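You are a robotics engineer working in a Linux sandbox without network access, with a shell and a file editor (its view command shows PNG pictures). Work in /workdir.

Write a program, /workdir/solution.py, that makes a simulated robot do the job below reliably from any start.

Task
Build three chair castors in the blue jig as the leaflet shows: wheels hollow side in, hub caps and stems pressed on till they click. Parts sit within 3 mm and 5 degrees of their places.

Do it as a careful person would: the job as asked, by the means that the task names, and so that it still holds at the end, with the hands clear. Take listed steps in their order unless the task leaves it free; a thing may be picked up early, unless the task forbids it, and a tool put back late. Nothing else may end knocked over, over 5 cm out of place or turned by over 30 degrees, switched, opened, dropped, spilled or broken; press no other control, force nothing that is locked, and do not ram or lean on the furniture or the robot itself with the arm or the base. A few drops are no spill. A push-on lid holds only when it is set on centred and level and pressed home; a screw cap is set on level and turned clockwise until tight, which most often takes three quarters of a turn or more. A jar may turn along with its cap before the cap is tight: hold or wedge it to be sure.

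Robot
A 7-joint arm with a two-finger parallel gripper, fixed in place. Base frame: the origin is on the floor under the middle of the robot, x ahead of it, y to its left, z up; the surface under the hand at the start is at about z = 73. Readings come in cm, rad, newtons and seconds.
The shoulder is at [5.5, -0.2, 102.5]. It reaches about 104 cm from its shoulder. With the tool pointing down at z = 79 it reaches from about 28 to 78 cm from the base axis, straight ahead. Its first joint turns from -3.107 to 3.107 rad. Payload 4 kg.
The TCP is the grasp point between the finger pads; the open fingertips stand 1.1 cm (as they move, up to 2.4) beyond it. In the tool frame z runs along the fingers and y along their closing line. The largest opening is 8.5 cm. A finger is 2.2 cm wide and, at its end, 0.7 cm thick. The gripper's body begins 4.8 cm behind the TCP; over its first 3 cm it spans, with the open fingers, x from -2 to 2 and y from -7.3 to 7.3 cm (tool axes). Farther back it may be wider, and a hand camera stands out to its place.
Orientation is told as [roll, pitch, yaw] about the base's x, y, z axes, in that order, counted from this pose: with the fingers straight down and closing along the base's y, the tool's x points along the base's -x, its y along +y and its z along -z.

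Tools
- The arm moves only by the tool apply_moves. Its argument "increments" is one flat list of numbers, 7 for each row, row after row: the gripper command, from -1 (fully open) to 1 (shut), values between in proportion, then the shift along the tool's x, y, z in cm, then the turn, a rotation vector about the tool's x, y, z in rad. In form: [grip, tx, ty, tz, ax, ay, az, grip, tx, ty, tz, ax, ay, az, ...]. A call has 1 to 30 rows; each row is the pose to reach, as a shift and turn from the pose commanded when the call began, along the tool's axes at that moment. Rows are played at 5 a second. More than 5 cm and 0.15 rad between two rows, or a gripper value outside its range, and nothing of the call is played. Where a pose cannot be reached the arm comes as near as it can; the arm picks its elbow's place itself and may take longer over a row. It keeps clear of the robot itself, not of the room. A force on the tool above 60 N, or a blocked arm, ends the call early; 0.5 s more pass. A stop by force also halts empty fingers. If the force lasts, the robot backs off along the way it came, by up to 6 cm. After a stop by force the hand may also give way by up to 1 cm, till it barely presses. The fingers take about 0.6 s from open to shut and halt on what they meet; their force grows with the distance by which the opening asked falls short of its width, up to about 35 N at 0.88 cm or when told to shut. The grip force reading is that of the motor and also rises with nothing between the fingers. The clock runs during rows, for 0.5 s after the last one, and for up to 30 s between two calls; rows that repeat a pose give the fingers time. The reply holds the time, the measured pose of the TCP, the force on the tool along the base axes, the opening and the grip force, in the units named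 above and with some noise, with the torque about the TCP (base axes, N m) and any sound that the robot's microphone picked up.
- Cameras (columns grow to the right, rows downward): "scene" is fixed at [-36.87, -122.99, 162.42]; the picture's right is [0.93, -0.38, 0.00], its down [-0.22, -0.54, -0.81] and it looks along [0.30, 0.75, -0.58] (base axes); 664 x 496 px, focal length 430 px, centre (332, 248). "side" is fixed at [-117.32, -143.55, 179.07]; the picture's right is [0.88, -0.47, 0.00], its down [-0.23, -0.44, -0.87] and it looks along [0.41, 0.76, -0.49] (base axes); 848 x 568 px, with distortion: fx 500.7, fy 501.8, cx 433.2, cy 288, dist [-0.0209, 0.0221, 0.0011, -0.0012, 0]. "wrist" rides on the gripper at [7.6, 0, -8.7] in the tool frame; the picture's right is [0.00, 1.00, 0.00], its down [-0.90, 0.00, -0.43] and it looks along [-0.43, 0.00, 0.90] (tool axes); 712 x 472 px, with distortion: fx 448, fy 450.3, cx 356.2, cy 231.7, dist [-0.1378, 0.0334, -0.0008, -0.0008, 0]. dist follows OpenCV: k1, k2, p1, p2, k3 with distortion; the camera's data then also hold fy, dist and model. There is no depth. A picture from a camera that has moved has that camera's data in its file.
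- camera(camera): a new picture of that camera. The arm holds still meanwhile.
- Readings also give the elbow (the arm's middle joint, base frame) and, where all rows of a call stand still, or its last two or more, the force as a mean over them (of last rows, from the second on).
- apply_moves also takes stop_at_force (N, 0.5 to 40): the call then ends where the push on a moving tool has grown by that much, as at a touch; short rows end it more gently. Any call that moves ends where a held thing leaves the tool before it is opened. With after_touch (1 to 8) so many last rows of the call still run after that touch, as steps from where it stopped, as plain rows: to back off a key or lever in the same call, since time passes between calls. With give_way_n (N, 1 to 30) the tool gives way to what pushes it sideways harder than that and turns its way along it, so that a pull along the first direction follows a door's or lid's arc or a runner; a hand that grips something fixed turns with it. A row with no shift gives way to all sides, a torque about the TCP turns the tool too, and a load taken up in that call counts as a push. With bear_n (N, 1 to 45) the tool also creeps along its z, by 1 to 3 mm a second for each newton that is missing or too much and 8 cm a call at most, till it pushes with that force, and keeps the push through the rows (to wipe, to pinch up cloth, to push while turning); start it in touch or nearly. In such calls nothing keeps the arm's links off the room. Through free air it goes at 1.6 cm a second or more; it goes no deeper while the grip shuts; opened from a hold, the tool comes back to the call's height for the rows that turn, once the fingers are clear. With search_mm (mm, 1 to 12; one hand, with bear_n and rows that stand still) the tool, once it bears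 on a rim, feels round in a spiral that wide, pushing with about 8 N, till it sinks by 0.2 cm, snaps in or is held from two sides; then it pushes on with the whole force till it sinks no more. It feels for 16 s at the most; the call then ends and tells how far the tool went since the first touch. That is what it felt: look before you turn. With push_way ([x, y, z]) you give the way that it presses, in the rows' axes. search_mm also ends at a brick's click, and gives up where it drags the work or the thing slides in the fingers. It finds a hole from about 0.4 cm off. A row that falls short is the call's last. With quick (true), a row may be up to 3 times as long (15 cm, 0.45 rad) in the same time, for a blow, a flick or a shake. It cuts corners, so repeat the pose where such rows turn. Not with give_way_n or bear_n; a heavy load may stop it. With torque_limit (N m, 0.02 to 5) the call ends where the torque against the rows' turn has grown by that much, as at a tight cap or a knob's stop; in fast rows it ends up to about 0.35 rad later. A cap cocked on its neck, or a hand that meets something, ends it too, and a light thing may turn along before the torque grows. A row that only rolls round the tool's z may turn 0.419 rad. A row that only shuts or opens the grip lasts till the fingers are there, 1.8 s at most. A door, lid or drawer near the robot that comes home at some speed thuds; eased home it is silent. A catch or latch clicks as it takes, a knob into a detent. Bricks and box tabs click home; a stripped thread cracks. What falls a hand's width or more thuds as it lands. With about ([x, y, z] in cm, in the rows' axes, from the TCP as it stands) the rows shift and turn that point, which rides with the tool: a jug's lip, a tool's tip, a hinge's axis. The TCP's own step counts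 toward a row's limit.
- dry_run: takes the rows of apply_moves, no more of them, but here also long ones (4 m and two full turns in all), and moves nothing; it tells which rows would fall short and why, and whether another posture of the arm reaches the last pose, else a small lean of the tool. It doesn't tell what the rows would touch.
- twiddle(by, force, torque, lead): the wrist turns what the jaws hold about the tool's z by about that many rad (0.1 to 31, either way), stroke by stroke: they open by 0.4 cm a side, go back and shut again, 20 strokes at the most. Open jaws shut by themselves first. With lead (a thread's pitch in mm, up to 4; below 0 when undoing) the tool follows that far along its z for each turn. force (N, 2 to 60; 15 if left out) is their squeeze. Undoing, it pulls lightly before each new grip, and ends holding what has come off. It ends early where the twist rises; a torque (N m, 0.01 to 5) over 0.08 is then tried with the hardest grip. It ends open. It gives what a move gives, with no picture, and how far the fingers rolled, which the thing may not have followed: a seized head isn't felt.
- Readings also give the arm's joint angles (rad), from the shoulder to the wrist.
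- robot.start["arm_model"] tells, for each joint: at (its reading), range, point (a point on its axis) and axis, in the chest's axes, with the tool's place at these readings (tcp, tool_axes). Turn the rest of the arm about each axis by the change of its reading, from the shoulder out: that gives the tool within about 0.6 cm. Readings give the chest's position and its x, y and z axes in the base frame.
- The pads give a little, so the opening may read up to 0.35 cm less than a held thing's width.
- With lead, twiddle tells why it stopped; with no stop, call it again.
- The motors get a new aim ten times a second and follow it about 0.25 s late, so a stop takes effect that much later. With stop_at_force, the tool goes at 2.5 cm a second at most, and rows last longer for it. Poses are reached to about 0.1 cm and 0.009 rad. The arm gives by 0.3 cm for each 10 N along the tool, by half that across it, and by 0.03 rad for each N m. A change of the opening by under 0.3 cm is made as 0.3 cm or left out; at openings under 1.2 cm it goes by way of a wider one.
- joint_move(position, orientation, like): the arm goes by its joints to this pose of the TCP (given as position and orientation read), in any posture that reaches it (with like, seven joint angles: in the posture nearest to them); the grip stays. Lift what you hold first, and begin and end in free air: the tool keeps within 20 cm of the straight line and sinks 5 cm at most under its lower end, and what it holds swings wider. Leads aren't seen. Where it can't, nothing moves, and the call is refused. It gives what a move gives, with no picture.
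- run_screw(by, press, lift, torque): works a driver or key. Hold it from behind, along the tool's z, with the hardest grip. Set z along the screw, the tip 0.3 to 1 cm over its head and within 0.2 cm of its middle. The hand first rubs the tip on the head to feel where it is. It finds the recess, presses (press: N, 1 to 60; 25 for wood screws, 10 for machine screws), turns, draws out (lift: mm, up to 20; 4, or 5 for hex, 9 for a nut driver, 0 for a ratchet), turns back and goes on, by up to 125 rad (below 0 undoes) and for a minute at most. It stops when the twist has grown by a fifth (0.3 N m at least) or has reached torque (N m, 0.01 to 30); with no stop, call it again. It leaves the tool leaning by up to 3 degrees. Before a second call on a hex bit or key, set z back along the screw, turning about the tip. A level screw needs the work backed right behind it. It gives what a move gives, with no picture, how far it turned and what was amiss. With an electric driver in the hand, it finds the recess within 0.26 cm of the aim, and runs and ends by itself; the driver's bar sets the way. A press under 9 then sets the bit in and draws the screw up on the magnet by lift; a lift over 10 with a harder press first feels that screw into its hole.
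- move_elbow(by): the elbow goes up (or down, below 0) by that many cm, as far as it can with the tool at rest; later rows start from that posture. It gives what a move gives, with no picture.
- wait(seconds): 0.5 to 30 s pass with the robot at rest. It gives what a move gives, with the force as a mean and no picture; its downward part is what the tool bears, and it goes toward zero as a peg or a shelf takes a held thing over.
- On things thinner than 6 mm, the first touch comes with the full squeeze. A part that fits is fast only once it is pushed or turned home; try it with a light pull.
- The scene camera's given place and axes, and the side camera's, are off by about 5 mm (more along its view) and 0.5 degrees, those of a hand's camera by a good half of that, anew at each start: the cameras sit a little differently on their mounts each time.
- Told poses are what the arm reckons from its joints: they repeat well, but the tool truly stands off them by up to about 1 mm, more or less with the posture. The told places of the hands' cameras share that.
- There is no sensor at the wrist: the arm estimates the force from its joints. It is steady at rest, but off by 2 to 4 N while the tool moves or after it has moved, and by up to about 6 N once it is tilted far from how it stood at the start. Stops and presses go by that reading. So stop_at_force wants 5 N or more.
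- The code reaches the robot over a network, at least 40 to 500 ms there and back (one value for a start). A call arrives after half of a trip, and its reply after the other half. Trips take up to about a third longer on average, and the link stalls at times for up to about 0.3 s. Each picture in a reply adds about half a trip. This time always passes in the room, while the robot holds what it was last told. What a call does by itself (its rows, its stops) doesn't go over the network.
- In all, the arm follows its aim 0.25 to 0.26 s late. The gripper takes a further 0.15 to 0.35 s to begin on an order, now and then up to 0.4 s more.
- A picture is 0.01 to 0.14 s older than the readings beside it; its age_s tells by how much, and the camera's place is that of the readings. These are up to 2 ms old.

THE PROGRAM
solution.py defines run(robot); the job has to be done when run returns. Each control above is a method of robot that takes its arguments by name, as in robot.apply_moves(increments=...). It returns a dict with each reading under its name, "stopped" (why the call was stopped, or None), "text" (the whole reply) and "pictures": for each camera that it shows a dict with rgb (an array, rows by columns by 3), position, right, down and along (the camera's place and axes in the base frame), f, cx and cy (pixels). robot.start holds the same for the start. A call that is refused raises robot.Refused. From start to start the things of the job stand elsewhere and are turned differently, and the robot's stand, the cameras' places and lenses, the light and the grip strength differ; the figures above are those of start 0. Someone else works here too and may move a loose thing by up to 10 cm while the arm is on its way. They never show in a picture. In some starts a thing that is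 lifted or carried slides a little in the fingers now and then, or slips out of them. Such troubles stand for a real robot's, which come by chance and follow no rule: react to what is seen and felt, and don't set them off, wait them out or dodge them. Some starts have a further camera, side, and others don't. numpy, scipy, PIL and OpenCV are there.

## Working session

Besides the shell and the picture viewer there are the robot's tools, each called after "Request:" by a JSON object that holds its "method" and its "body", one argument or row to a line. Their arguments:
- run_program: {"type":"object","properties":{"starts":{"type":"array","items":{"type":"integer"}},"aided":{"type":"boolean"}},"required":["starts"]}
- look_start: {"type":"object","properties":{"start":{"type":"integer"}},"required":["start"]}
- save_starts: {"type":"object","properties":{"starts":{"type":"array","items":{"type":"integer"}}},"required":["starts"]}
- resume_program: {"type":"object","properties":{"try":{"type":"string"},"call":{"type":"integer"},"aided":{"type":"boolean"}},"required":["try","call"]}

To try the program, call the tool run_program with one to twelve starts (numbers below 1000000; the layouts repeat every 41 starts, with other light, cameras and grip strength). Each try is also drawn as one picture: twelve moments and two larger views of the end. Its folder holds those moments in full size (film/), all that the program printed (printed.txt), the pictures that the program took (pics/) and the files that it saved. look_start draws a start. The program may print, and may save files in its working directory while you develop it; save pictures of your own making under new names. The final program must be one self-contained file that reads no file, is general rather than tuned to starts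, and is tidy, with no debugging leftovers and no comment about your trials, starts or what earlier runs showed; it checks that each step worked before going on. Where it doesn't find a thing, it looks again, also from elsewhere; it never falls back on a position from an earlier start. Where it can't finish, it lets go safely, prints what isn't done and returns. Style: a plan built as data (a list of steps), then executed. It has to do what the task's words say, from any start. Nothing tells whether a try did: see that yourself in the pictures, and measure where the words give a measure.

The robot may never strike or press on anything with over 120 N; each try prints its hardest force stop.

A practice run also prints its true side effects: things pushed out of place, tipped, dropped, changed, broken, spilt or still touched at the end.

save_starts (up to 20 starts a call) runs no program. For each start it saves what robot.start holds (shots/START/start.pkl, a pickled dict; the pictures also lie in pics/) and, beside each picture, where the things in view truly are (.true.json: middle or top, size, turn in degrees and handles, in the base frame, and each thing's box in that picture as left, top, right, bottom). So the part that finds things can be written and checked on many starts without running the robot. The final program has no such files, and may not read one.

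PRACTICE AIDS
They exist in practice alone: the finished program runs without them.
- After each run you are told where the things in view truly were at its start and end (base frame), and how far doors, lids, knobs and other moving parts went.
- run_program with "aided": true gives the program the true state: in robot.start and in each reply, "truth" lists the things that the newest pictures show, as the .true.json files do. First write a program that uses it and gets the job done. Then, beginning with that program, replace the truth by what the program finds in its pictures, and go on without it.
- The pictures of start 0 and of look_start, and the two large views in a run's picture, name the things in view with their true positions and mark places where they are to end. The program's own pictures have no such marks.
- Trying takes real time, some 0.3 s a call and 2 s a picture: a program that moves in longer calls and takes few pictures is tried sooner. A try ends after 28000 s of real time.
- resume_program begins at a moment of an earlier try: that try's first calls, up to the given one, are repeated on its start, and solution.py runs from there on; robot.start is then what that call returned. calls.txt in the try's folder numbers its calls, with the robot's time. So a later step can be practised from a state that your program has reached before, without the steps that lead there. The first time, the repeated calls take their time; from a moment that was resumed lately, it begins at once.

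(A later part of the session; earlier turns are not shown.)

```bash
cd /workdir; cat src/00_head.py src/10_shapes.py src/20_models.py src/25_parts.py
```

```text
"""Builds three chair castors in the blue jig, in the order of the leaflet.

Parts are found by their outlines in the hand camera's pictures. Lengths are
in cm, angles in rad, forces in N.
"""
from collections import Counter, namedtuple
from contextlib import suppress
from dataclasses import dataclass
from functools import cache, cached_property
from itertools import chain, islice, product

import cv2
import numpy as np
from scipy.spatial.transform import Rotation

PI = np.pi
UP = np.array([0.0, 0.0, 1.0])


# ---------------------------------------------------------------- geometry

def turn(vector):
    return Rotation.from_rotvec(vector).as_matrix()


def turn_between(a, b):
    """The rotation vector, in the axes a, that takes a to b."""
    return Rotation.from_matrix(a.T @ b).as_rotvec()


def wrap(angle):
    return (angle + PI) % (2 * PI) - PI


def gap(a, b):
    """Distance between two places, seen from above."""
    return float(np.hypot(a[0] - b[0], a[1] - b[1]))


def unit(vector):
    return vector / max(np.linalg.norm(vector), 1e-9)


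def angle_between(a, b):
    return float(np.arctan2(np.linalg.norm(np.cross(a, b)), np.dot(a, b)))


def bearing(vector):
    return float(np.arctan2(vector[1], vector[0]))


@dataclass
class Pose:
    at: np.ndarray
    axes: np.ndarray

    @staticmethod
    def level(at, yaw=0.0):
        return Pose(np.array(at, float), turn(yaw * UP))

    @property
    def yaw(self):
        return bearing(self.axes[:, 0])

    @property
    def lean(self):
        return angle_between(self.axes[:, 2], UP)

    def __call__(self, points):
        return np.asarray(points, float) @ self.axes.T + self.at

    def __matmul__(self, other):
        return Pose(self(other.at), self.axes @ other.axes)

    def inverse(self):
        return Pose(-self.axes.T @ self.at, self.axes.T)

    def shifted(self, by):
        return Pose(self.at + by, self.axes)

    def nudged(self, step):
        """Shifted by step[:3] and turned by step[3:], both in the outer axes."""
        return Pose(self.at + step[:3], turn(step[3:6]) @ self.axes)


FINGERS_DOWN = np.diag([-1.0, 1.0, -1.0])


def hand_down(at, yaw, lean=(0, 0, 0)):
    """A tool pose with the fingers down, then turned about its own axes by lean; the camera looks toward yaw."""
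    return Pose(np.array(at, float), turn(yaw * UP) @ FINGERS_DOWN @ turn(lean))


def heading(tool):
    """The yaw of a tool pose, told by its closing line."""
    return wrap(bearing(tool.axes[:, 1]) - PI / 2)
# ------------------------------------------------------------------ shapes
# A model is a list of shapes. A shape gives points on the edges that a camera
# may see (with their tangents), tells which points it hides from that camera,
# and how far points are from it.

EDGE_SPACING = 0.15
SKIN = 0.02
ALONG_X = turn([0, PI / 2, 0])


def join(pieces):
    return tuple(np.concatenate(column) for column in zip(*pieces))


def line_points(a, b):
    length = np.linalg.norm(b - a)
    count = max(2, int(length / EDGE_SPACING))
    share = (np.arange(count)[:, None] + 0.5) / count
    return a + share * (b - a), np.tile((b - a) / length, (count, 1))


def arc_points(radius, z, span=(0, 2 * PI)):
    count = max(24, int(radius * (span[1] - span[0]) / EDGE_SPACING))
    angle = span[0] + (np.arange(count) + 0.5) / count * (span[1] - span[0])
    cos, sin = np.cos(angle), np.sin(angle)
    return np.stack([radius * cos, radius * sin, 0 * cos + z], 1), np.stack([-sin, cos, 0 * cos], 1)


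class Shape:
    solid = False

    def __init__(self, at, axes, drawn):
        self.frame = Pose(np.array(at, float), np.eye(3) if axes is None else axes)
        self.inward = self.frame.inverse()
        self.drawn = drawn

    def edges(self, eye):
        points, tangents = self.own_edges(self.inward(eye))
        return self.frame(points), tangents @ self.frame.axes.T

    def hides(self, points, eye):
        start = self.inward(points)
        way = self.inward(eye) - start
        enter, leave = self.crossing(start, np.where(np.abs(way) < 1e-9, 1e-9, way))
        return (leave > enter) & (leave > 0) & (enter < 1)

    def distance(self, points):
        beyond = self.beyond(self.inward(points))
        return np.linalg.norm(np.maximum(beyond, 0), axis=1) + np.minimum(beyond.max(1), 0)


class Line(Shape):
    def __init__(self, a, b):
        super().__init__((0, 0, 0), None, True)
        self.ends = np.array([a, b], float)

    def own_edges(self, eye):
        return line_points(*self.ends)


class Arc(Shape):
    def __init__(self, radius, at, axes=None, span=(0, 2 * PI)):
        super().__init__(at, axes, True)
        self.radius, self.span = radius, span

    def own_edges(self, eye):
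        return arc_points(self.radius, 0, self.span)


class Box(Shape):
    solid = True

    def __init__(self, xs, ys, zs, axes=None, drawn=True):
        super().__init__((0, 0, 0), axes, drawn)
        self.low, self.high = np.sort(np.array([xs, ys, zs], float), 1).T

    def own_edges(self, eye):
        corners = [np.where([n & 1, n & 2, n & 4], self.high, self.low) for n in range(8)]
        return join(line_points(corners[n], corners[n | bit])
                    for n in range(8) for bit in (1, 2, 4) if not n & bit)

    def crossing(self, start, way):
        a, b = (self.low + SKIN - start) / way, (self.high - SKIN - start) / way
        return np.minimum(a, b).max(1), np.maximum(a, b).min(1)

    def beyond(self, points):
        return np.maximum(self.low - points, points - self.high)

    def surface(self, spacing):
        steps = (np.linspace(low, high, int((high - low) / spacing) + 2) for low, high in zip(self.low, self.high))
        grid = np.stack(np.meshgrid(*steps), -1).reshape(-1, 3)
        return self.frame(grid[self.beyond(grid).max(1) > -1e-6])


class Turned(Shape):
    """A convex shape as from a lathe; its profile lists (radius, z) from the lower end up."""
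    solid = True

    def __init__(self, profile, at=(0, 0, 0), axes=None, drawn=True):
        super().__init__(at, axes, drawn)
        self.profile = np.array(profile, float)
        self.ends = self.profile[[0, -1], 1]
        self.normals = np.array([(0, -1), *np.diff(self.profile, axis=0)[:, ::-1] * [1, -1], (0, 1)])

    def own_edges(self, eye):
        pieces = []
        for n, (radius, z) in enumerate(self.profile):
            points, tangents = arc_points(radius, z)
            to_eye = np.stack([points[:, :2] @ eye[:2] / radius - radius, eye[2] - points[:, 2]], 1)
            below, above = (to_eye @ self.normals[n:n + 2].T > 0).T
            seen = below | above if z in self.ends else below ^ above
            pieces.append((points[seen], tangents[seen]))
        for low, high, normal in zip(self.profile, self.profile[1:], self.normals[1:]):
            cos = (low[0] - normal[1] / normal[0] * (eye[2] - low[1])) / max(np.hypot(*eye[:2]), 1e-9)
            if abs(cos) < 1 and high[1] - low[1] > 2 * EDGE_SPACING:
                for angle in (bearing(eye) - np.arccos(cos), bearing(eye) + np.arccos(cos)):
                    plane = np.array([[np.cos(angle), np.sin(angle), 0], UP])
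                    pieces.append(line_points(low @ plane, high @ plane))
        return join(pieces)

    def crossing(self, start, way):
        a = (self.ends[0] + SKIN - start[:, 2]) / way[:, 2]
        b = (self.ends[1] - SKIN - start[:, 2]) / way[:, 2]
        square = (way[:, :2] ** 2).sum(1)
        middle = -(start[:, :2] * way[:, :2]).sum(1) / square
        outside = ((start[:, :2] ** 2).sum(1) - (self.profile[:, 0].min() - SKIN) ** 2) / square
        half = np.sqrt(np.maximum(middle ** 2 - outside, 0))
        return np.maximum(np.minimum(a, b), middle - half), np.minimum(np.maximum(a, b), middle + half)

    def beyond(self, points):
        return np.stack([np.hypot(points[:, 0], points[:, 1]) - self.profile[:, 0].max(),
                         np.maximum(self.ends[0] - points[:, 2], points[:, 2] - self.ends[1])], 1)


def rod(radius, low, high, **placing):
    return Turned([(radius, low), (radius, high)], **placing)


Thing = namedtuple("Thing", "model pose")


def hidden(points, eye, things):
    mask = np.zeros(len(points), bool)
    for model, pose in things:
        inward = pose.inverse()
        own_points, own_eye = inward(points), inward(eye)
        for shape in model:
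            if shape.solid:
                mask |= shape.hides(own_points, own_eye)
    return mask


def distances(points, things):
    """How far each point is from the nearest of the things."""
    nearest = np.full(len(points), np.inf)
    for model, pose in things:
        own_points = pose.inverse()(points)
        for shape in model:
            if shape.solid:
                nearest = np.minimum(nearest, shape.distance(own_points))
    return nearest
# ------------------------------------------------------------------ models
# The jig's origin is the middle pocket, level with the plate's top; x points
# from the cradles to the pockets. A part's origin is on its axis, at its
# underside; a stem's is on its axis at the front of its collar.

PLATE = 1.2
STATIONS = (-8.5, 0.0, 8.5)
SOCKET = np.array([-5.25, -1.9, 1.04])
BODY_WIDTH = 2.08
AXLE_LENGTH = 6.0
STEM_PIN = 1.8
WHEEL_WIDTH = 1.75


def jig_model():
    shapes = [Box((-5.56, 3.6), (-13.5, 12.5), (-PLATE, 0))]
    for y in STATIONS:
        cradle = y + SOCKET[1]
        shapes += [Arc(1.225, (0, y, 0)),
                   Box((-5.27, -3.82), (cradle - 1.2, cradle + 1.2), (-0.1, 1.3)),
                   Box((-5.27, -3.82), (cradle - 1.59, cradle - 1.11), (-0.1, 2.155)),
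                   Box((-5.27, -3.82), (cradle + 1.11, cradle + 1.59), (-0.1, 2.155))]
    return shapes


def body_model():
    """The disc and its boss, the block with the socket, the web between them and the hood."""
    hood = np.radians([135.5, 255.5])
    shapes = [rod(2.39, 0.5, 1.58), rod(0.89, 0, BODY_WIDTH), Arc(0.43, (0, 0, BODY_WIDTH)), Arc(0.43, (0, 0, 0)),
              Box((SOCKET[0], -2.98), (-2.93, -0.87), (0, BODY_WIDTH)), Arc(0.465, SOCKET, ALONG_X),
              Box((1.7, 2.9), (-1.35, 1.35), (0.45, 1.63), turn(np.radians(211) * UP), drawn=False)]
    shapes += [Arc(radius, (0, 0, z), span=hood) for radius in (2.84, 3.09) for z in (0, BODY_WIDTH)]
    for angle in hood:
        outward = turn(angle * UP)[:, 0]
        shapes += [Line(radius * outward, radius * outward + BODY_WIDTH * UP) for radius in (2.84, 3.09)]
        shapes += [Line(2.84 * outward + z * UP, 3.09 * outward + z * UP) for z in (0, BODY_WIDTH)]
    return shapes + [Box((2.84, 3.06), (-0.4, 0.4), (0, BODY_WIDTH), turn(angle * UP), drawn=False)
                     for angle in np.linspace(hood[0] + 0.13, hood[1] - 0.13, 8)]


def wheel_model(face):
    """A wheel whose hollow side is at the height face."""
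    return [Turned([(2.66, 0), (2.72, 0.1), (2.72, WHEEL_WIDTH - 0.1), (2.66, WHEEL_WIDTH)]),
            Arc(2.225, (0, 0, face)), Arc(0.45, (0, 0, WHEEL_WIDTH - face))]


JIG = jig_model()
BODY = body_model()
BODY_DISC = BODY[:4]
AXLE = [rod(1.2, 0, 0.5), Turned([(0.4, 0.5), (0.4, AXLE_LENGTH - 0.12), (0.3, AXLE_LENGTH)])]
WHEEL_HOLLOW_UP, WHEEL_HOLLOW_DOWN = wheel_model(WHEEL_WIDTH), wheel_model(0)
CAP = [Turned([(1.2, 0), (1.2, 0.9), (1.05, 1.05)]), Arc(0.42, (0, 0, 0))]
STEM = [rod(0.45, 0, STEM_PIN - 0.03, axes=ALONG_X), rod(0.8, -0.32, 0, axes=ALONG_X),
        rod(0.55, -2.5, -0.32, axes=ALONG_X)]

TRAY_SLOTS = [(0.16, y, 1.62) for y in (-4.5, 0.0, 4.5)]
TRAY = [Box((-2.88, 2.88), (-6.38, 6.38), (0, 1.4))] + [
    Line((-0.1, y + side, 1.4), (2.6, y + side, 1.4)) for _, y, _ in TRAY_SLOTS for side in (-0.95, 0.95)]

FULL_OPENING = 8.515
PAD_HALF_WIDTH = 1.1
PAD_THICKNESS = 0.655
PAD_LENGTH = 3.75


def fingertip(opening):
    """How far the fingertips stand beyond the TCP: each finger swings on a link."""
    return 1.1 + np.sqrt(5.715 ** 2 - (3.65 - (FULL_OPENING - opening) / 2) ** 2) - 4.398


def finger_solids(opening, margin=0.0):
    """The pads and the links behind them, in the tool's axes."""
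    tip, inner = fingertip(opening), opening / 2
    layers = [(PAD_HALF_WIDTH, 0.7, 0.0, PAD_LENGTH), (0.8, 1.45, 0.7, PAD_LENGTH),
              (1.4, 2.3, 3.0, 5.0), (1.9, 3.1, 4.2, 7.5)]
    return [Box((-wide - margin, wide + margin), (side * (inner - margin), side * (inner + thick + margin)),
                (tip - top, tip - bottom + margin), drawn=False)
            for side in (-1, 1) for wide, thick, bottom, top in layers]


# Behind the fingers: their linkage, the gripper's body and its plug, the two cameras and the wrist.
HAND_SOLIDS = [Box((-2.1, 2.1), (-7.3, 7.3), (-10.5, -4.8)), Box((-3.8, 3.8), (-4.3, 4.3), (-15, -7.5)),
               Box((-6.5, -3.8), (-3, 3), (-13.5, -9.3)), Box((5, 10), (-2, 2), (-12, -7.8)),
               Box((4, 8.5), (-5, 5), (-18.5, -15)), Box((-4.6, 4.6), (-4.6, 4.6), (-35, -15))]
HAND_POINTS = np.concatenate([box.surface(1.5) for box in HAND_SOLIDS])


@cache
def finger_points(opening):
    return np.concatenate([box.surface(0.45 if box.high[2] > 0 else 0.9) for box in finger_solids(opening)])


def pad_outline():
    """The edges of the open pads that the hand camera sees best."""
    tip, wide = fingertip(FULL_OPENING), PAD_HALF_WIDTH
    lines = []
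    for side in (-1, 1):
        inner, outer = side * FULL_OPENING / 2, side * (FULL_OPENING / 2 + PAD_THICKNESS)
        lines += [Line((-wide, inner, tip - 0.5), (-wide, inner, tip - 3.2)),
                  Line((wide, outer, tip - 0.5), (wide, outer, tip - 3.6)),
                  Line((-0.7, inner, tip - 0.05), (0.7, inner, tip - 0.05)),
                  Line((wide, inner, tip - 0.45), (wide, outer, tip - 0.45))]
    return lines


# A way to hold a part: the point between the fingertips in the part's axes,
# the hand's yaw against the part's (None for any), the width there, and how
# much less it is liked than the best.
Grip = namedtuple("Grip", "tips yaw width cost")


# A way to take a stray part at all: a point between the pads, the closing line, and the width there.
Pinch = namedtuple("Pinch", "point line width")
ALL_ROUND = np.arange(-PI, PI, PI / 12)


def across(point, width, axes=np.eye(3)):
    """The pinches across a round section."""
    return [Pinch(point, axes @ turn(yaw * UP)[:, 0], width) for yaw in ALL_ROUND[:12]]


def by_faces(radius, z, width, yaws=ALL_ROUND[::3]):
    return [Pinch(turn(yaw * UP) @ (radius, 0, z), UP, width) for yaw in yaws]


@dataclass(frozen=True, eq=False)
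class Kind:
    """A kind of part. It goes along way to its seat (in a station's axes) and meets its mate entry before it.

    A patch of its colour has about that area and lies round middle. Restings
    are the tilts at which it may be let go, each with a cost for what is then left to do.
    """
    name: str
    model: list
    seat: tuple
    entry: float
    grips: tuple
    pinches: list
    restings: tuple
    colour: str
    area: float
    middle: tuple
    round: bool = True
    way: tuple = (0, 0, -1)

    def seat_in(self, jig, station):
        return jig @ Pose.level(np.array(self.seat) + [0, STATIONS[station], 0])


USUAL_LEAN = 0.45
PAST_HOOD = np.radians(15)
BLOCK = (-4.2, SOCKET[1], BODY_WIDTH / 2)
DISC_RESTINGS = ((0, 0), (0.25, 0.4), (0.5, 0.8), (0.7, 1.2), (0.9, 1.8), (1.35, 4.5), (PI / 2, 4), (1.75, 5), (PI, 7))
WHEEL = dict(pinches=across((0, 0, WHEEL_WIDTH / 2), 5.5) + by_faces(2.0, WHEEL_WIDTH / 2, WHEEL_WIDTH),
             restings=DISC_RESTINGS, colour="grey", area=24, middle=(0, 0, WHEEL_WIDTH / 2))

AXLE_PIN = Kind("axle", AXLE, (0, 0, -0.5), 0.5, (Grip((0, 0, 3.4), None, 0.8, 0),),
                pinches=across((0, 0, 3.6), 0.8) + across((0, 0, 2.4), 0.8) + across((0, 0, 5.0), 0.8),
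                restings=((0, 0), (0.15, 0.5), (1.7, 4), (PI, 9)), colour="green", area=3, middle=(0, 0, 0.25))
LOWER_WHEEL = Kind("lower wheel", WHEEL_HOLLOW_UP, (0, 0, 0), 5.5, (Grip((0, 0, 0.3), None, 5.5, 0),), **WHEEL)
CASTOR_BODY = Kind("body", BODY, (0, 0, 1.3), 4.2,
                   (Grip((0, 0, 0.68), PAST_HOOD, 4.8, 0), Grip((0, 0, 0.68), PAST_HOOD + PI, 4.8, 0.4),
                    Grip((0, 0, 1.68), None, 1.8, 2.0)),
                   pinches=[Pinch((0, 0, BODY_WIDTH / 2), turn(PAST_HOOD * UP)[:, 1], 4.8),
                            Pinch(BLOCK, np.array([0, 1, 0]), BODY_WIDTH), Pinch(BLOCK, UP, BODY_WIDTH),
                            *by_faces(0, BODY_WIDTH / 2, BODY_WIDTH, [0])],
                   restings=DISC_RESTINGS, colour="grey", area=28, middle=(0, 0, BODY_WIDTH / 2), round=False)
UPPER_WHEEL = Kind("upper wheel", WHEEL_HOLLOW_DOWN, (0, 0, 2.92), 2.08, (Grip((0, 0, 0.45), None, 5.5, 0),), **WHEEL)
HUB_CAP = Kind("hub cap", CAP, (0, 0, 4.8), 0.7, (Grip((0, 0, 0.2), None, 2.4, 0),),
               pinches=across((0, 0, 0.5), 2.4) + by_faces(0, 0.5, 1.05, [0]),
               restings=DISC_RESTINGS, colour="green", area=4.5, middle=(0, 0, 0.5))
CASTOR_STEM = Kind("stem", STEM, tuple(SOCKET + [0, 0, 1.3]), STEM_PIN,
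                   tuple(Grip((-1.47, 0, -0.2), yaw, 1.1, 0) for yaw in (0, PI)),
                   pinches=across((-1.6, 0, 0), 1.1, ALONG_X) + across((1.3, 0, 0), 0.9, ALONG_X),
                   restings=((0, 0), (0.5, 1), (1.0, 2)), colour="steel", area=4.5, middle=(-0.4, 0, 0),
                   round=False, way=(1, 0, 0))
KINDS = (AXLE_PIN, LOWER_WHEEL, CASTOR_BODY, UPPER_WHEEL, HUB_CAP, CASTOR_STEM)


@dataclass(eq=False)
class Part:
    """A part and how well the pictures bear it out. A stray one does not lie as they were laid out."""
    kind: Kind
    pose: Pose
    support: float = 1.0
    stray: bool = False

    @property
    def thing(self):
        return Thing(self.kind.model, self.pose)

    @property
    def fallen(self):
        """Whether it has to be set upright before it can be fitted."""
        return self.pose.lean > USUAL_LEAN and self.kind is not CASTOR_STEM

    @property
    def outline(self):
        """Points on the edges of its solids."""
        eyes = 50 * np.vstack([np.eye(3), -np.eye(3)])
        return self.pose(np.vstack([shape.edges(eye)[0] for shape in self.kind.model if shape.solid for eye in eyes]))


@dataclass(frozen=True)
class Step:
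    kind: Kind
    station: int
    action: object

    def seat(self, jig):
        return self.kind.seat_in(jig, self.station)

    def __str__(self):
        return f"{self.kind.name} of castor {self.station + 1}"
```

```bash
cd /workdir; cat src/30_vision.py src/40_find.py src/45_scan.py
```

```text
# ------------------------------------------------------------------ vision

CAMERA_ON_TOOL = Pose(np.array([7.635, 0.0, -8.81]),
                      np.array([[0, -0.9026, -0.4305], [1, 0, 0], [0, -0.4305, 0.9026]]))
NO_MOUNT_ERROR = Pose(np.zeros(3), np.eye(3))
DIRECTIONS = 8


class View:
    """A picture and where it was taken from."""

    def __init__(self, picture, mount=NO_MOUNT_ERROR, opening=None):
        self.rgb = np.ascontiguousarray(picture["rgb"])
        self.focal = np.array([picture["f"], picture.get("fy", picture["f"])])
        self.centre = np.array([picture["cx"], picture["cy"]])
        self.lens = np.array(picture.get("dist", np.zeros(5)), float)
        u, _, v = np.linalg.svd(np.stack([picture[axis] for axis in ("right", "down", "along")], 1))
        self.told = Pose(np.array(picture["position"], float), u @ v)
        self.mount = mount
        self.tool = self.told @ CAMERA_ON_TOOL.inverse()
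        self.fingers = [] if opening is None else [Thing(finger_solids(opening, 0.08), self.tool)]
        self.tones = cv2.GaussianBlur(16 * np.sqrt(self.rgb.astype(np.float32)), (0, 0), 0.6)

    @property
    def camera(self):
        return self.told @ self.mount

    def project(self, seen):
        """Pixels of points given in the camera's axes; far off for those outside its view."""
        depth = np.maximum(seen[..., 2], 1e-3)
        x, y = seen[..., 0] / depth, seen[..., 1] / depth
        k1, k2, p1, p2, k3 = self.lens
        r2 = np.minimum(x * x + y * y, 2.0)
        radial = 1 + r2 * (k1 + r2 * (k2 + r2 * k3))
        bent = np.stack([x * radial + 2 * p1 * x * y + p2 * (r2 + 2 * x * x),
                         y * radial + p1 * (r2 + 2 * y * y) + 2 * p2 * x * y], -1)
        return np.where(r2[..., None] < 2.0, self.centre + self.focal * bent, -1e3)

    def pixels(self, points):
        return self.project(self.camera.inverse()(points))

    def inside(self, pixels, border=4):
        return ((pixels > border) & (pixels < np.array(self.rgb.shape[1::-1]) - 1 - border)).all(-1)

    def shows(self, points, things=()):
        return self.inside(self.pixels(points)) & ~hidden(points, self.camera.at, [*self.fingers, *things])

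    def colours(self, points):
        """The colours at a grid or a row of points."""
        pixels = self.pixels(points).astype(np.float32)
        grid = pixels if pixels.ndim == 3 else pixels[None]
        found = cv2.remap(self.rgb, grid[..., 0], grid[..., 1], cv2.INTER_LINEAR)
        return found.reshape(points.shape).astype(np.float32) + 4

    @cached_property
    def faint(self):
        """The contrast below which an edge is lost in the picture's grain."""
        return 1 + 1.5 * float(np.median(np.linalg.norm(np.diff(self.tones[::4], axis=1), axis=2)))

    @cached_property
    def edge_maps(self):
        """For each of some directions across an edge, how surely one runs near each pixel."""
        dx, dy = (cv2.Sobel(self.tones, cv2.CV_32F, *order, scale=1 / 8) for order in ((1, 0), (0, 1)))
        xx, xy, yy = (cv2.GaussianBlur((a * b).sum(2), (0, 0), 0.8) for a, b in ((dx, dx), (dx, dy), (dy, dy)))
        maps = []
        for angle in np.arange(DIRECTIONS) * PI / DIRECTIONS:
            excess = np.sqrt(np.maximum((xx - yy) * np.cos(2 * angle) + 2 * xy * np.sin(2 * angle), 0))
            maps.append(cv2.dilate((excess / (excess + 2 * self.faint)).astype(np.float32), np.ones((2, 2))))
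        return np.array(maps)

    def nearest_edges(self, pixels, normals, reach):
        """For each pixel, the offset along its normal to the likeliest edge, and that edge's contrast."""
        steps = np.arange(-reach - 1.5, reach + 1.6, 0.5)
        across = pixels[:, None] + steps[None, :, None] * normals[:, None]
        profile = 0
        for aside in (-1.5, 0, 1.5):
            spots = (across + aside * (normals[:, ::-1] * [-1, 1])[:, None]).astype(np.float32)
            profile = profile + cv2.remap(self.tones, spots[..., 0], spots[..., 1], cv2.INTER_CUBIC,
                                          borderMode=cv2.BORDER_REPLICATE) / 3
        slope = np.linalg.norm(profile[:, 2:] - profile[:, :-2], axis=2)
        before, here, after, steps = slope[:, :-2], slope[:, 1:-1], slope[:, 2:], steps[2:-2]
        peaks = here * ((here > before) & (here >= after))
        best = np.arange(len(pixels)), (peaks * np.exp(-0.5 * (steps / (0.6 * reach)) ** 2)).argmax(1)
        bend = np.minimum(before[best] - 2 * here[best] + after[best], -1e-6)
        return steps[best[1]] + np.clip(0.25 * (before[best] - after[best]) / bend, -0.3, 0.3), peaks[best]


# A model in a picture: place(x) is its pose in the base frame and camera(x)
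# the camera's, for the unknowns x; the things in front may hide some of it.
Sighting = namedtuple("Sighting", "view model place camera in_front")
Fit = namedtuple("Fit", "pose support shown")


def visible_edges(sighting, x):
    """The model's edge points in view, with their pixels and normals, and their share of those that face it."""
    view, model, place, camera, in_front = sighting
    pose, camera = place(x), camera(x)
    eye = pose.inverse()(camera.at)
    points, tangents = join(shape.edges(eye) for shape in model if shape.drawn)
    facing = ~hidden(points, eye, [Thing(model, NO_MOUNT_ERROR)])
    seen = camera.inverse() @ pose
    pixels = view.project(seen(points))
    along = view.project(seen(points + 0.01 * tangents)) - pixels
    length = np.linalg.norm(along, axis=1)
    keep = facing & view.inside(pixels) & (length > 0.03) & ~hidden(pose(points), camera.at, in_front)
    normals = along[keep, ::-1] * [-1, 1] / length[keep, None]
    return points[keep], pixels[keep], normals, keep.sum() / max(facing.sum(), 1)


def fit_edges(sightings, spread, reaches):
    """Moves the unknowns, each expected within its spread of zero, until the models' edges lie on the pictures'.

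    Returns them, the share of the edge points that the pictures bear out, and the share that is in view.
    """
    spread = np.asarray(spread, float)
    free = np.flatnonzero(spread)
    x = np.zeros(len(spread))
    for reach in reaches:
        misses, slopes, weights, shown = [], [], [], []
        for sighting in sightings:
            points, pixels, normals, share = visible_edges(sighting, x)
            shown.append(share)
            if len(points) < 8:
                continue
            offsets, contrast = sighting.view.nearest_edges(pixels, normals, reach)
            moved = [sighting.view.project((sighting.camera(y).inverse() @ sighting.place(y))(points))
                     for y in x + 1e-4 * np.eye(len(x))[free]]
            slopes.append(np.stack([((p - pixels) * normals).sum(1) / 1e-4 for p in moved], 1))
            misses.append(-offsets)
            weights.append(np.clip((contrast / sighting.view.faint - 1) / 3, 0, 1))
        if not misses:
            return x, 0.0, 0.0
        miss, slope, weight = map(np.concatenate, (misses, slopes, weights))
        stiffness, step = 1 / spread[free] ** 2, np.zeros(len(free))
        for sharpness in (1, 1, 1, 2, 2, 2):
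            trust = weight / (1 + ((miss + slope @ step) / (0.25 * reach)) ** 2) ** sharpness
            step = -np.linalg.solve(slope.T @ (trust[:, None] * slope) + np.diag(stiffness),
                                    slope.T @ (trust * miss) + stiffness * x[free])
        x[free] += step
    support = np.mean((np.abs(miss + slope @ step) < 1.0) * np.minimum(3 * weight, 1))
    return x, float(support), float(np.mean(shown))


ON_TABLE = (0.5, 0.5, 0, 0, 0, 0)
TURNING_ON_TABLE = (0.5, 0.5, 0, 0, 0, 0.2)


def locate(views, model, guess, spread, reaches=(4, 3, 2, 2), in_front=()):
    """The model's pose near the guess; spread is for shifts along and turns about level axes with the guess's yaw."""
    level = Pose.level(guess.at, guess.yaw)
    tilt = level.inverse() @ guess

    def place(x):
        return level @ tilt.nudged(x)

    sightings = [Sighting(view, model, place, lambda x, view=view: view.camera, [*view.fingers, *in_front])
                 for view in views]
    x, support, shown = fit_edges(sightings, spread, reaches)
    return Fit(place(x), support, shown)


def edge_scores(view, model, pose, shifts, in_front=()):
    """How well the picture shows the model's edges at a pose, for each of some small shifts."""
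    sighting = Sighting(view, model, lambda x: pose, lambda x: view.camera, [*view.fingers, *in_front])
    *edges, shown = visible_edges(sighting, None)
    if shown < 0.4:
        return np.zeros(len(shifts))
    points, pixels, normals = (column[::1 + len(column) // 150] for column in edges)
    direction = np.round(np.arctan2(normals[:, 1], normals[:, 0]) * DIRECTIONS / PI).astype(int) % DIRECTIONS
    slopes = (view.pixels(pose(points) + 0.01 * np.eye(3)[:, None]) - pixels) / 0.01
    moved = (pixels + 0.5).astype(np.float32) + np.tensordot(shifts.astype(np.float32), slopes.astype(np.float32), 1)
    _, rows, columns = view.edge_maps.shape
    cells = (direction * rows + moved[..., 1].astype(np.int32)) * columns + moved[..., 0].astype(np.int32)
    return view.edge_maps.take(cells, mode="clip").mean(1)


def shift_grid(within, step=0.1, rise=0.0):
    def steps(most):
        return np.arange(-round(most / step), round(most / step) + 1) * step

    return np.stack(np.meshgrid(steps(within), steps(within), steps(rise)), -1).reshape(-1, 3)


def search(views, model, guesses, shifts, in_front=()):
    """The guesses, each moved by the shift at which the pictures show its edges best; the best first."""
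    found = []
    for guess in guesses:
        scores = sum(edge_scores(view, model, guess, shifts, in_front) for view in views)
        found.append((scores.max(), guess.shifted(shifts[scores.argmax()])))
    return [pose for _, pose in sorted(found, key=lambda item: -item[0])]


def calibrate(views, jig):
    """How the hand camera sits on its mount, and the jig's pose, from views of the jig past the open fingers."""
    def mount(x):
        return NO_MOUNT_ERROR.nudged(x[:6])

    def place(x):
        return jig.nudged(x[6:])

    sightings = []
    for view in views:
        def camera(x, view=view):
            return view.told @ mount(x)

        sightings += [Sighting(view, JIG, place, camera, view.fingers),
                      Sighting(view, pad_outline(), lambda x, view=view: view.tool, camera, [])]
    spread = (0.3, 0.3, 0.3, 0.01, 0.01, 0.01, 1, 1, 1, 0, 0, 0.05)
    x, support, _ = fit_edges(sightings, spread, (24, 18, 14, 10, 6, 4, 3, 2))
    return mount(x), place(x), support


# ----------------------------------------------------------------- finding

class Map:
    """A level square of the room, cut into cells."""

    def __init__(self, middle, half, cell):
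        self.middle, self.half, self.cell = np.array(middle, float), half, cell
        steps = np.arange(-half, half, cell)
        x, y = np.meshgrid(steps, steps)
        self.points = self.middle + np.stack([x, y, 0 * x], -1)

    def place(self, column, row):
        return self.middle + [column * self.cell - self.half, row * self.cell - self.half, 0]

    def read(self, values, points):
        cells = np.round((points[..., :2] - self.middle[:2] + self.half) / self.cell).astype(int)
        cells = np.clip(cells, 0, len(values) - 1)
        return values[cells[..., 1], cells[..., 0]]

    def disc(self, radius):
        size = 2 * int(round(radius / self.cell)) + 1
        return cv2.getStructuringElement(cv2.MORPH_ELLIPSE, (size, size))


def patches(mask, least):
    """The connected patches of a mask with at least so many cells, each as rows of (column, row)."""
    count, labels, stats, _ = cv2.connectedComponentsWithStats(mask.astype(np.uint8))
    return [np.argwhere(labels == n)[:, ::-1].astype(np.float32)
            for n in range(1, count) if stats[n, cv2.CC_STAT_AREA] >= least]


def jig_guesses(view, height):
    """Poses for the jig from blue patches, each with how badly the patch's size fits."""
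    area = Map((0, 0, height), 90, 0.3)
    red, green, blue = cv2.split(view.colours(area.points) + 4)
    guesses = []
    for cells in patches((blue > 1.3 * red) & (blue > 1.07 * green), 40 / area.cell ** 2):
        middle, (width, length), angle = cv2.minAreaRect(cells)
        if width > length:
            width, length, angle = length, width, angle + 90
        misfit = abs(width * area.cell - 9.3) + abs(length * area.cell - 26)
        plate = Pose.level(area.place(*middle), np.radians(angle))
        if plate.axes[:, 0] @ plate.at < 0:
            plate = Pose.level(plate.at, plate.yaw + PI)
        guesses.append((misfit, plate))
    return guesses


def fit_jig(view, plate):
    """The jig's best fit to a blue patch, which may lie either way round."""
    fits = [locate([view], JIG, plate @ Pose.level((0, 0, 0), flip) @ Pose.level((1.0, 0.5, 0)),
                   (1, 1, 1, 0, 0, 0.1), (16, 12, 8, 5, 3, 2)) for flip in (0, PI)]
    return max(fits, key=lambda fit: fit.support)


GOOD_SUPPORT = 0.58
FAIR_SUPPORT = 0.45


def likeliest(options):
    """The part for the best of some fits, each with its kind. One that is half hidden has no support."""
    kind, fit = max(options, key=lambda option: option[1].support)
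    return Part(kind, fit.pose, fit.support * (fit.shown > 0.75))


class Scan:
    """What one picture of the hand camera shows on the table."""

    def __init__(self, view, table, table_colour, known=()):
        self.view, self.table, self.known = view, table, list(known)
        ahead = view.camera.axes[:, 2]
        distance = (table - view.camera.at[2]) / min(ahead[2], -0.5)
        self.area = Map((*(view.camera.at + distance * ahead)[:2], table + 1.0), 0.9 * distance, 0.15)
        points = self.area.points
        tint = np.log(cv2.GaussianBlur(view.colours(points), (0, 0), 1.0) / table_colour).astype(np.float32)
        red, green, blue = cv2.split(tint)
        self.light, self.blue, self.green = tint.mean(2), blue - red, green - (red + blue) / 2
        coarse = points[::4, ::4]
        shown = view.shows(coarse.reshape(-1, 3)).reshape(coarse.shape[:2])
        self.shown = cv2.resize(shown.astype(np.float32), points.shape[:2]) > 0.99
        self.is_green = self.shown & (self.green > 0.17) & (self.green > -0.45 * self.blue - 0.08)
        self.is_wood = self.shown & (self.blue < -0.14) & (self.green < 0.13)
        self.is_grey = self.shown & (self.blue < 0.55) & ~self.is_green & (
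            ((self.blue > 0.11) & (self.light < 0.0)) | (self.light < -1.0))
        self.is_bare = self.shown & (np.abs(self.blue) < 0.09) & (np.abs(self.green) < 0.05) & (
            np.abs(self.light + 0.2) < 0.6)
        self.is_other = self.shown & (self.blue < 0.55) & ~(self.is_bare | self.is_green | self.is_wood)

    def on_table(self, point, yaw=0.0):
        return Pose.level((point[0], point[1], self.table), yaw)

    def fit(self, model, guesses, within, spread):
        guess = search([self.view], model, guesses, shift_grid(within), self.known)[0]
        return locate([self.view], model, guess, spread, in_front=self.known)

    def cast(self, points):
        """Where the camera's rays through the points meet the level of the masks."""
        eye = self.view.camera.at
        return eye + (points - eye) * (eye[2] - self.area.middle[2]) / np.maximum(eye[2] - points[..., 2:], 0.1)

    def behind(self, mask, points):
        return self.area.read(np.pad(mask[1:-1, 1:-1], 1), self.cast(points))

    def share(self, mask, points):
        return float(self.area.read(mask, points).mean())

    def round_spots(self, mask, least, most):
        """The middles of the discs that fit into a mask, with radii between least and most."""
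        room = cv2.distanceTransform(mask.astype(np.uint8), cv2.DIST_L2, 5) * self.area.cell
        room = cv2.GaussianBlur(room, (0, 0), 1.5)
        tops = (room >= cv2.dilate(room, self.area.disc(least))) & (room > least) & (room < most)
        return [self.area.place(*cells.mean(0)) for cells in patches(tops, 1)]

    def closed(self, mask, radius):
        return cv2.morphologyEx(mask.astype(np.uint8), cv2.MORPH_CLOSE, self.area.disc(radius))

    def grey_part(self, spot):
        options = [(kind, self.fit(kind.model, [self.on_table(spot)], 0.8, ON_TABLE))
                   for kind in (LOWER_WHEEL, UPPER_WHEEL)]
        hollow = self.fit(WHEEL_HOLLOW_UP[1:2], [options[0][1].pose], 0, (0.03, 0.03, 0, 0, 0, 0))
        del options[hollow.support > GOOD_SUPPORT]
        block = np.array([(x, y, 0) for x in np.arange(-5, -3, 0.4) for y in np.arange(-2.7, -1, 0.4)])
        yaws = [yaw for yaw in np.arange(-PI, PI, 0.05)
                if self.share(self.is_grey, self.on_table(spot, yaw)(block)) > 0.5]
        if yaws:
            hub = search([self.view], BODY_DISC, [self.on_table(spot)], shift_grid(1.0), self.known)[0]
            guesses = [self.on_table(hub.at, yaw) for yaw in yaws]
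            options.append((CASTOR_BODY, self.fit(BODY, guesses, 0.1, TURNING_ON_TABLE)))
        return likeliest(options)

    def green_part(self, spot):
        eye = self.view.camera.at
        options = []
        for kind, height in ((AXLE_PIN, 0.3), (HUB_CAP, 0.5)):
            foot = eye + (spot - eye) * (eye[2] - self.table - height) / (eye[2] - spot[2])
            options.append((kind, self.fit(kind.model, [self.on_table(foot)], 0.4, ON_TABLE)))
        return likeliest(options)

    def parts(self, expected=()):
        """The parts at the coloured spots, and where some are expected."""
        found = []
        for mask, closing, radii, identify, kinds in (
                (self.is_grey, 0.4, (1.7, 3.6), self.grey_part, (LOWER_WHEEL, UPPER_WHEEL, CASTOR_BODY)),
                (self.is_green, 0.6, (0.65, 1.6), self.green_part, (AXLE_PIN, HUB_CAP))):
            spots = self.round_spots(self.closed(mask, closing), *radii)
            hints = [self.cast(part.pose((0, 0, 0.4 * radii[0]))) for part in expected if part.kind in kinds]
            spots += [hint for hint in hints if all(gap(hint, spot) > 0.7 for spot in spots)]
            found += map(identify, spots)
        return [part for part in found if part.support > GOOD_SUPPORT or part.support > FAIR_SUPPORT and any(
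            other.kind is part.kind and gap(other.pose.at, part.pose.at) < 0.3 for other in expected)]

    def coloured_like(self, kind):
        return {"green": self.is_green, "grey": self.is_grey, "steel": self.is_other}[kind.colour]

    def strange_spots(self, kind, parts):
        """The middles of the patches of a kind's colour that none of the parts accounts for."""
        mask, eye = self.coloured_like(kind), self.view.camera.at
        behind = eye + (self.area.points[mask] - eye) * (eye[2] - self.table) / (eye[2] - self.area.middle[2])
        covered = np.zeros(mask.shape, np.uint8)
        covered[mask] = hidden(behind, eye, [part.thing for part in parts if kind.colour in (part.kind.colour, "steel")])
        rest = self.closed(mask & (cv2.dilate(covered, self.area.disc(0.4)) == 0), 0.3)
        rest = cv2.morphologyEx(rest, cv2.MORPH_OPEN, self.area.disc(0.15 * np.sqrt(kind.area)))
        return [self.area.place(*cells.mean(0)) for cells in patches(rest, 0.2 * kind.area / self.area.cell ** 2)
                if len(cells) < 3 * kind.area / self.area.cell ** 2]

    def tray(self):
        for cells in patches(self.closed(self.is_wood, 0.6), 40 / self.area.cell ** 2):
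            middle, (width, length), angle = cv2.minAreaRect(cells)
            if width > length:
                width, length, angle = length, width, angle + 90
            if abs(width * self.area.cell - 6.2) + abs(length * self.area.cell - 13) < 2:
                guesses = [self.on_table(self.area.place(*middle), np.radians(angle) + flip) for flip in (0, PI)]
                fit = self.fit(TRAY, guesses, 0.6, TURNING_ON_TABLE)
                if fit.support > GOOD_SUPPORT and fit.shown > 0.75:
                    return fit.pose
        return None

    def stems(self, tray):
        found = []
        for slot in TRAY_SLOTS:
            fit = locate([self.view], STEM, tray @ Pose.level(slot), (0.1, 0.05, 0, 0, 0, 0.02),
                         in_front=[Thing(TRAY, tray)])
            if fit.shown > 0.5 and fit.support > GOOD_SUPPORT:
                found.append(Part(CASTOR_STEM, fit.pose, fit.support))
        return found
```

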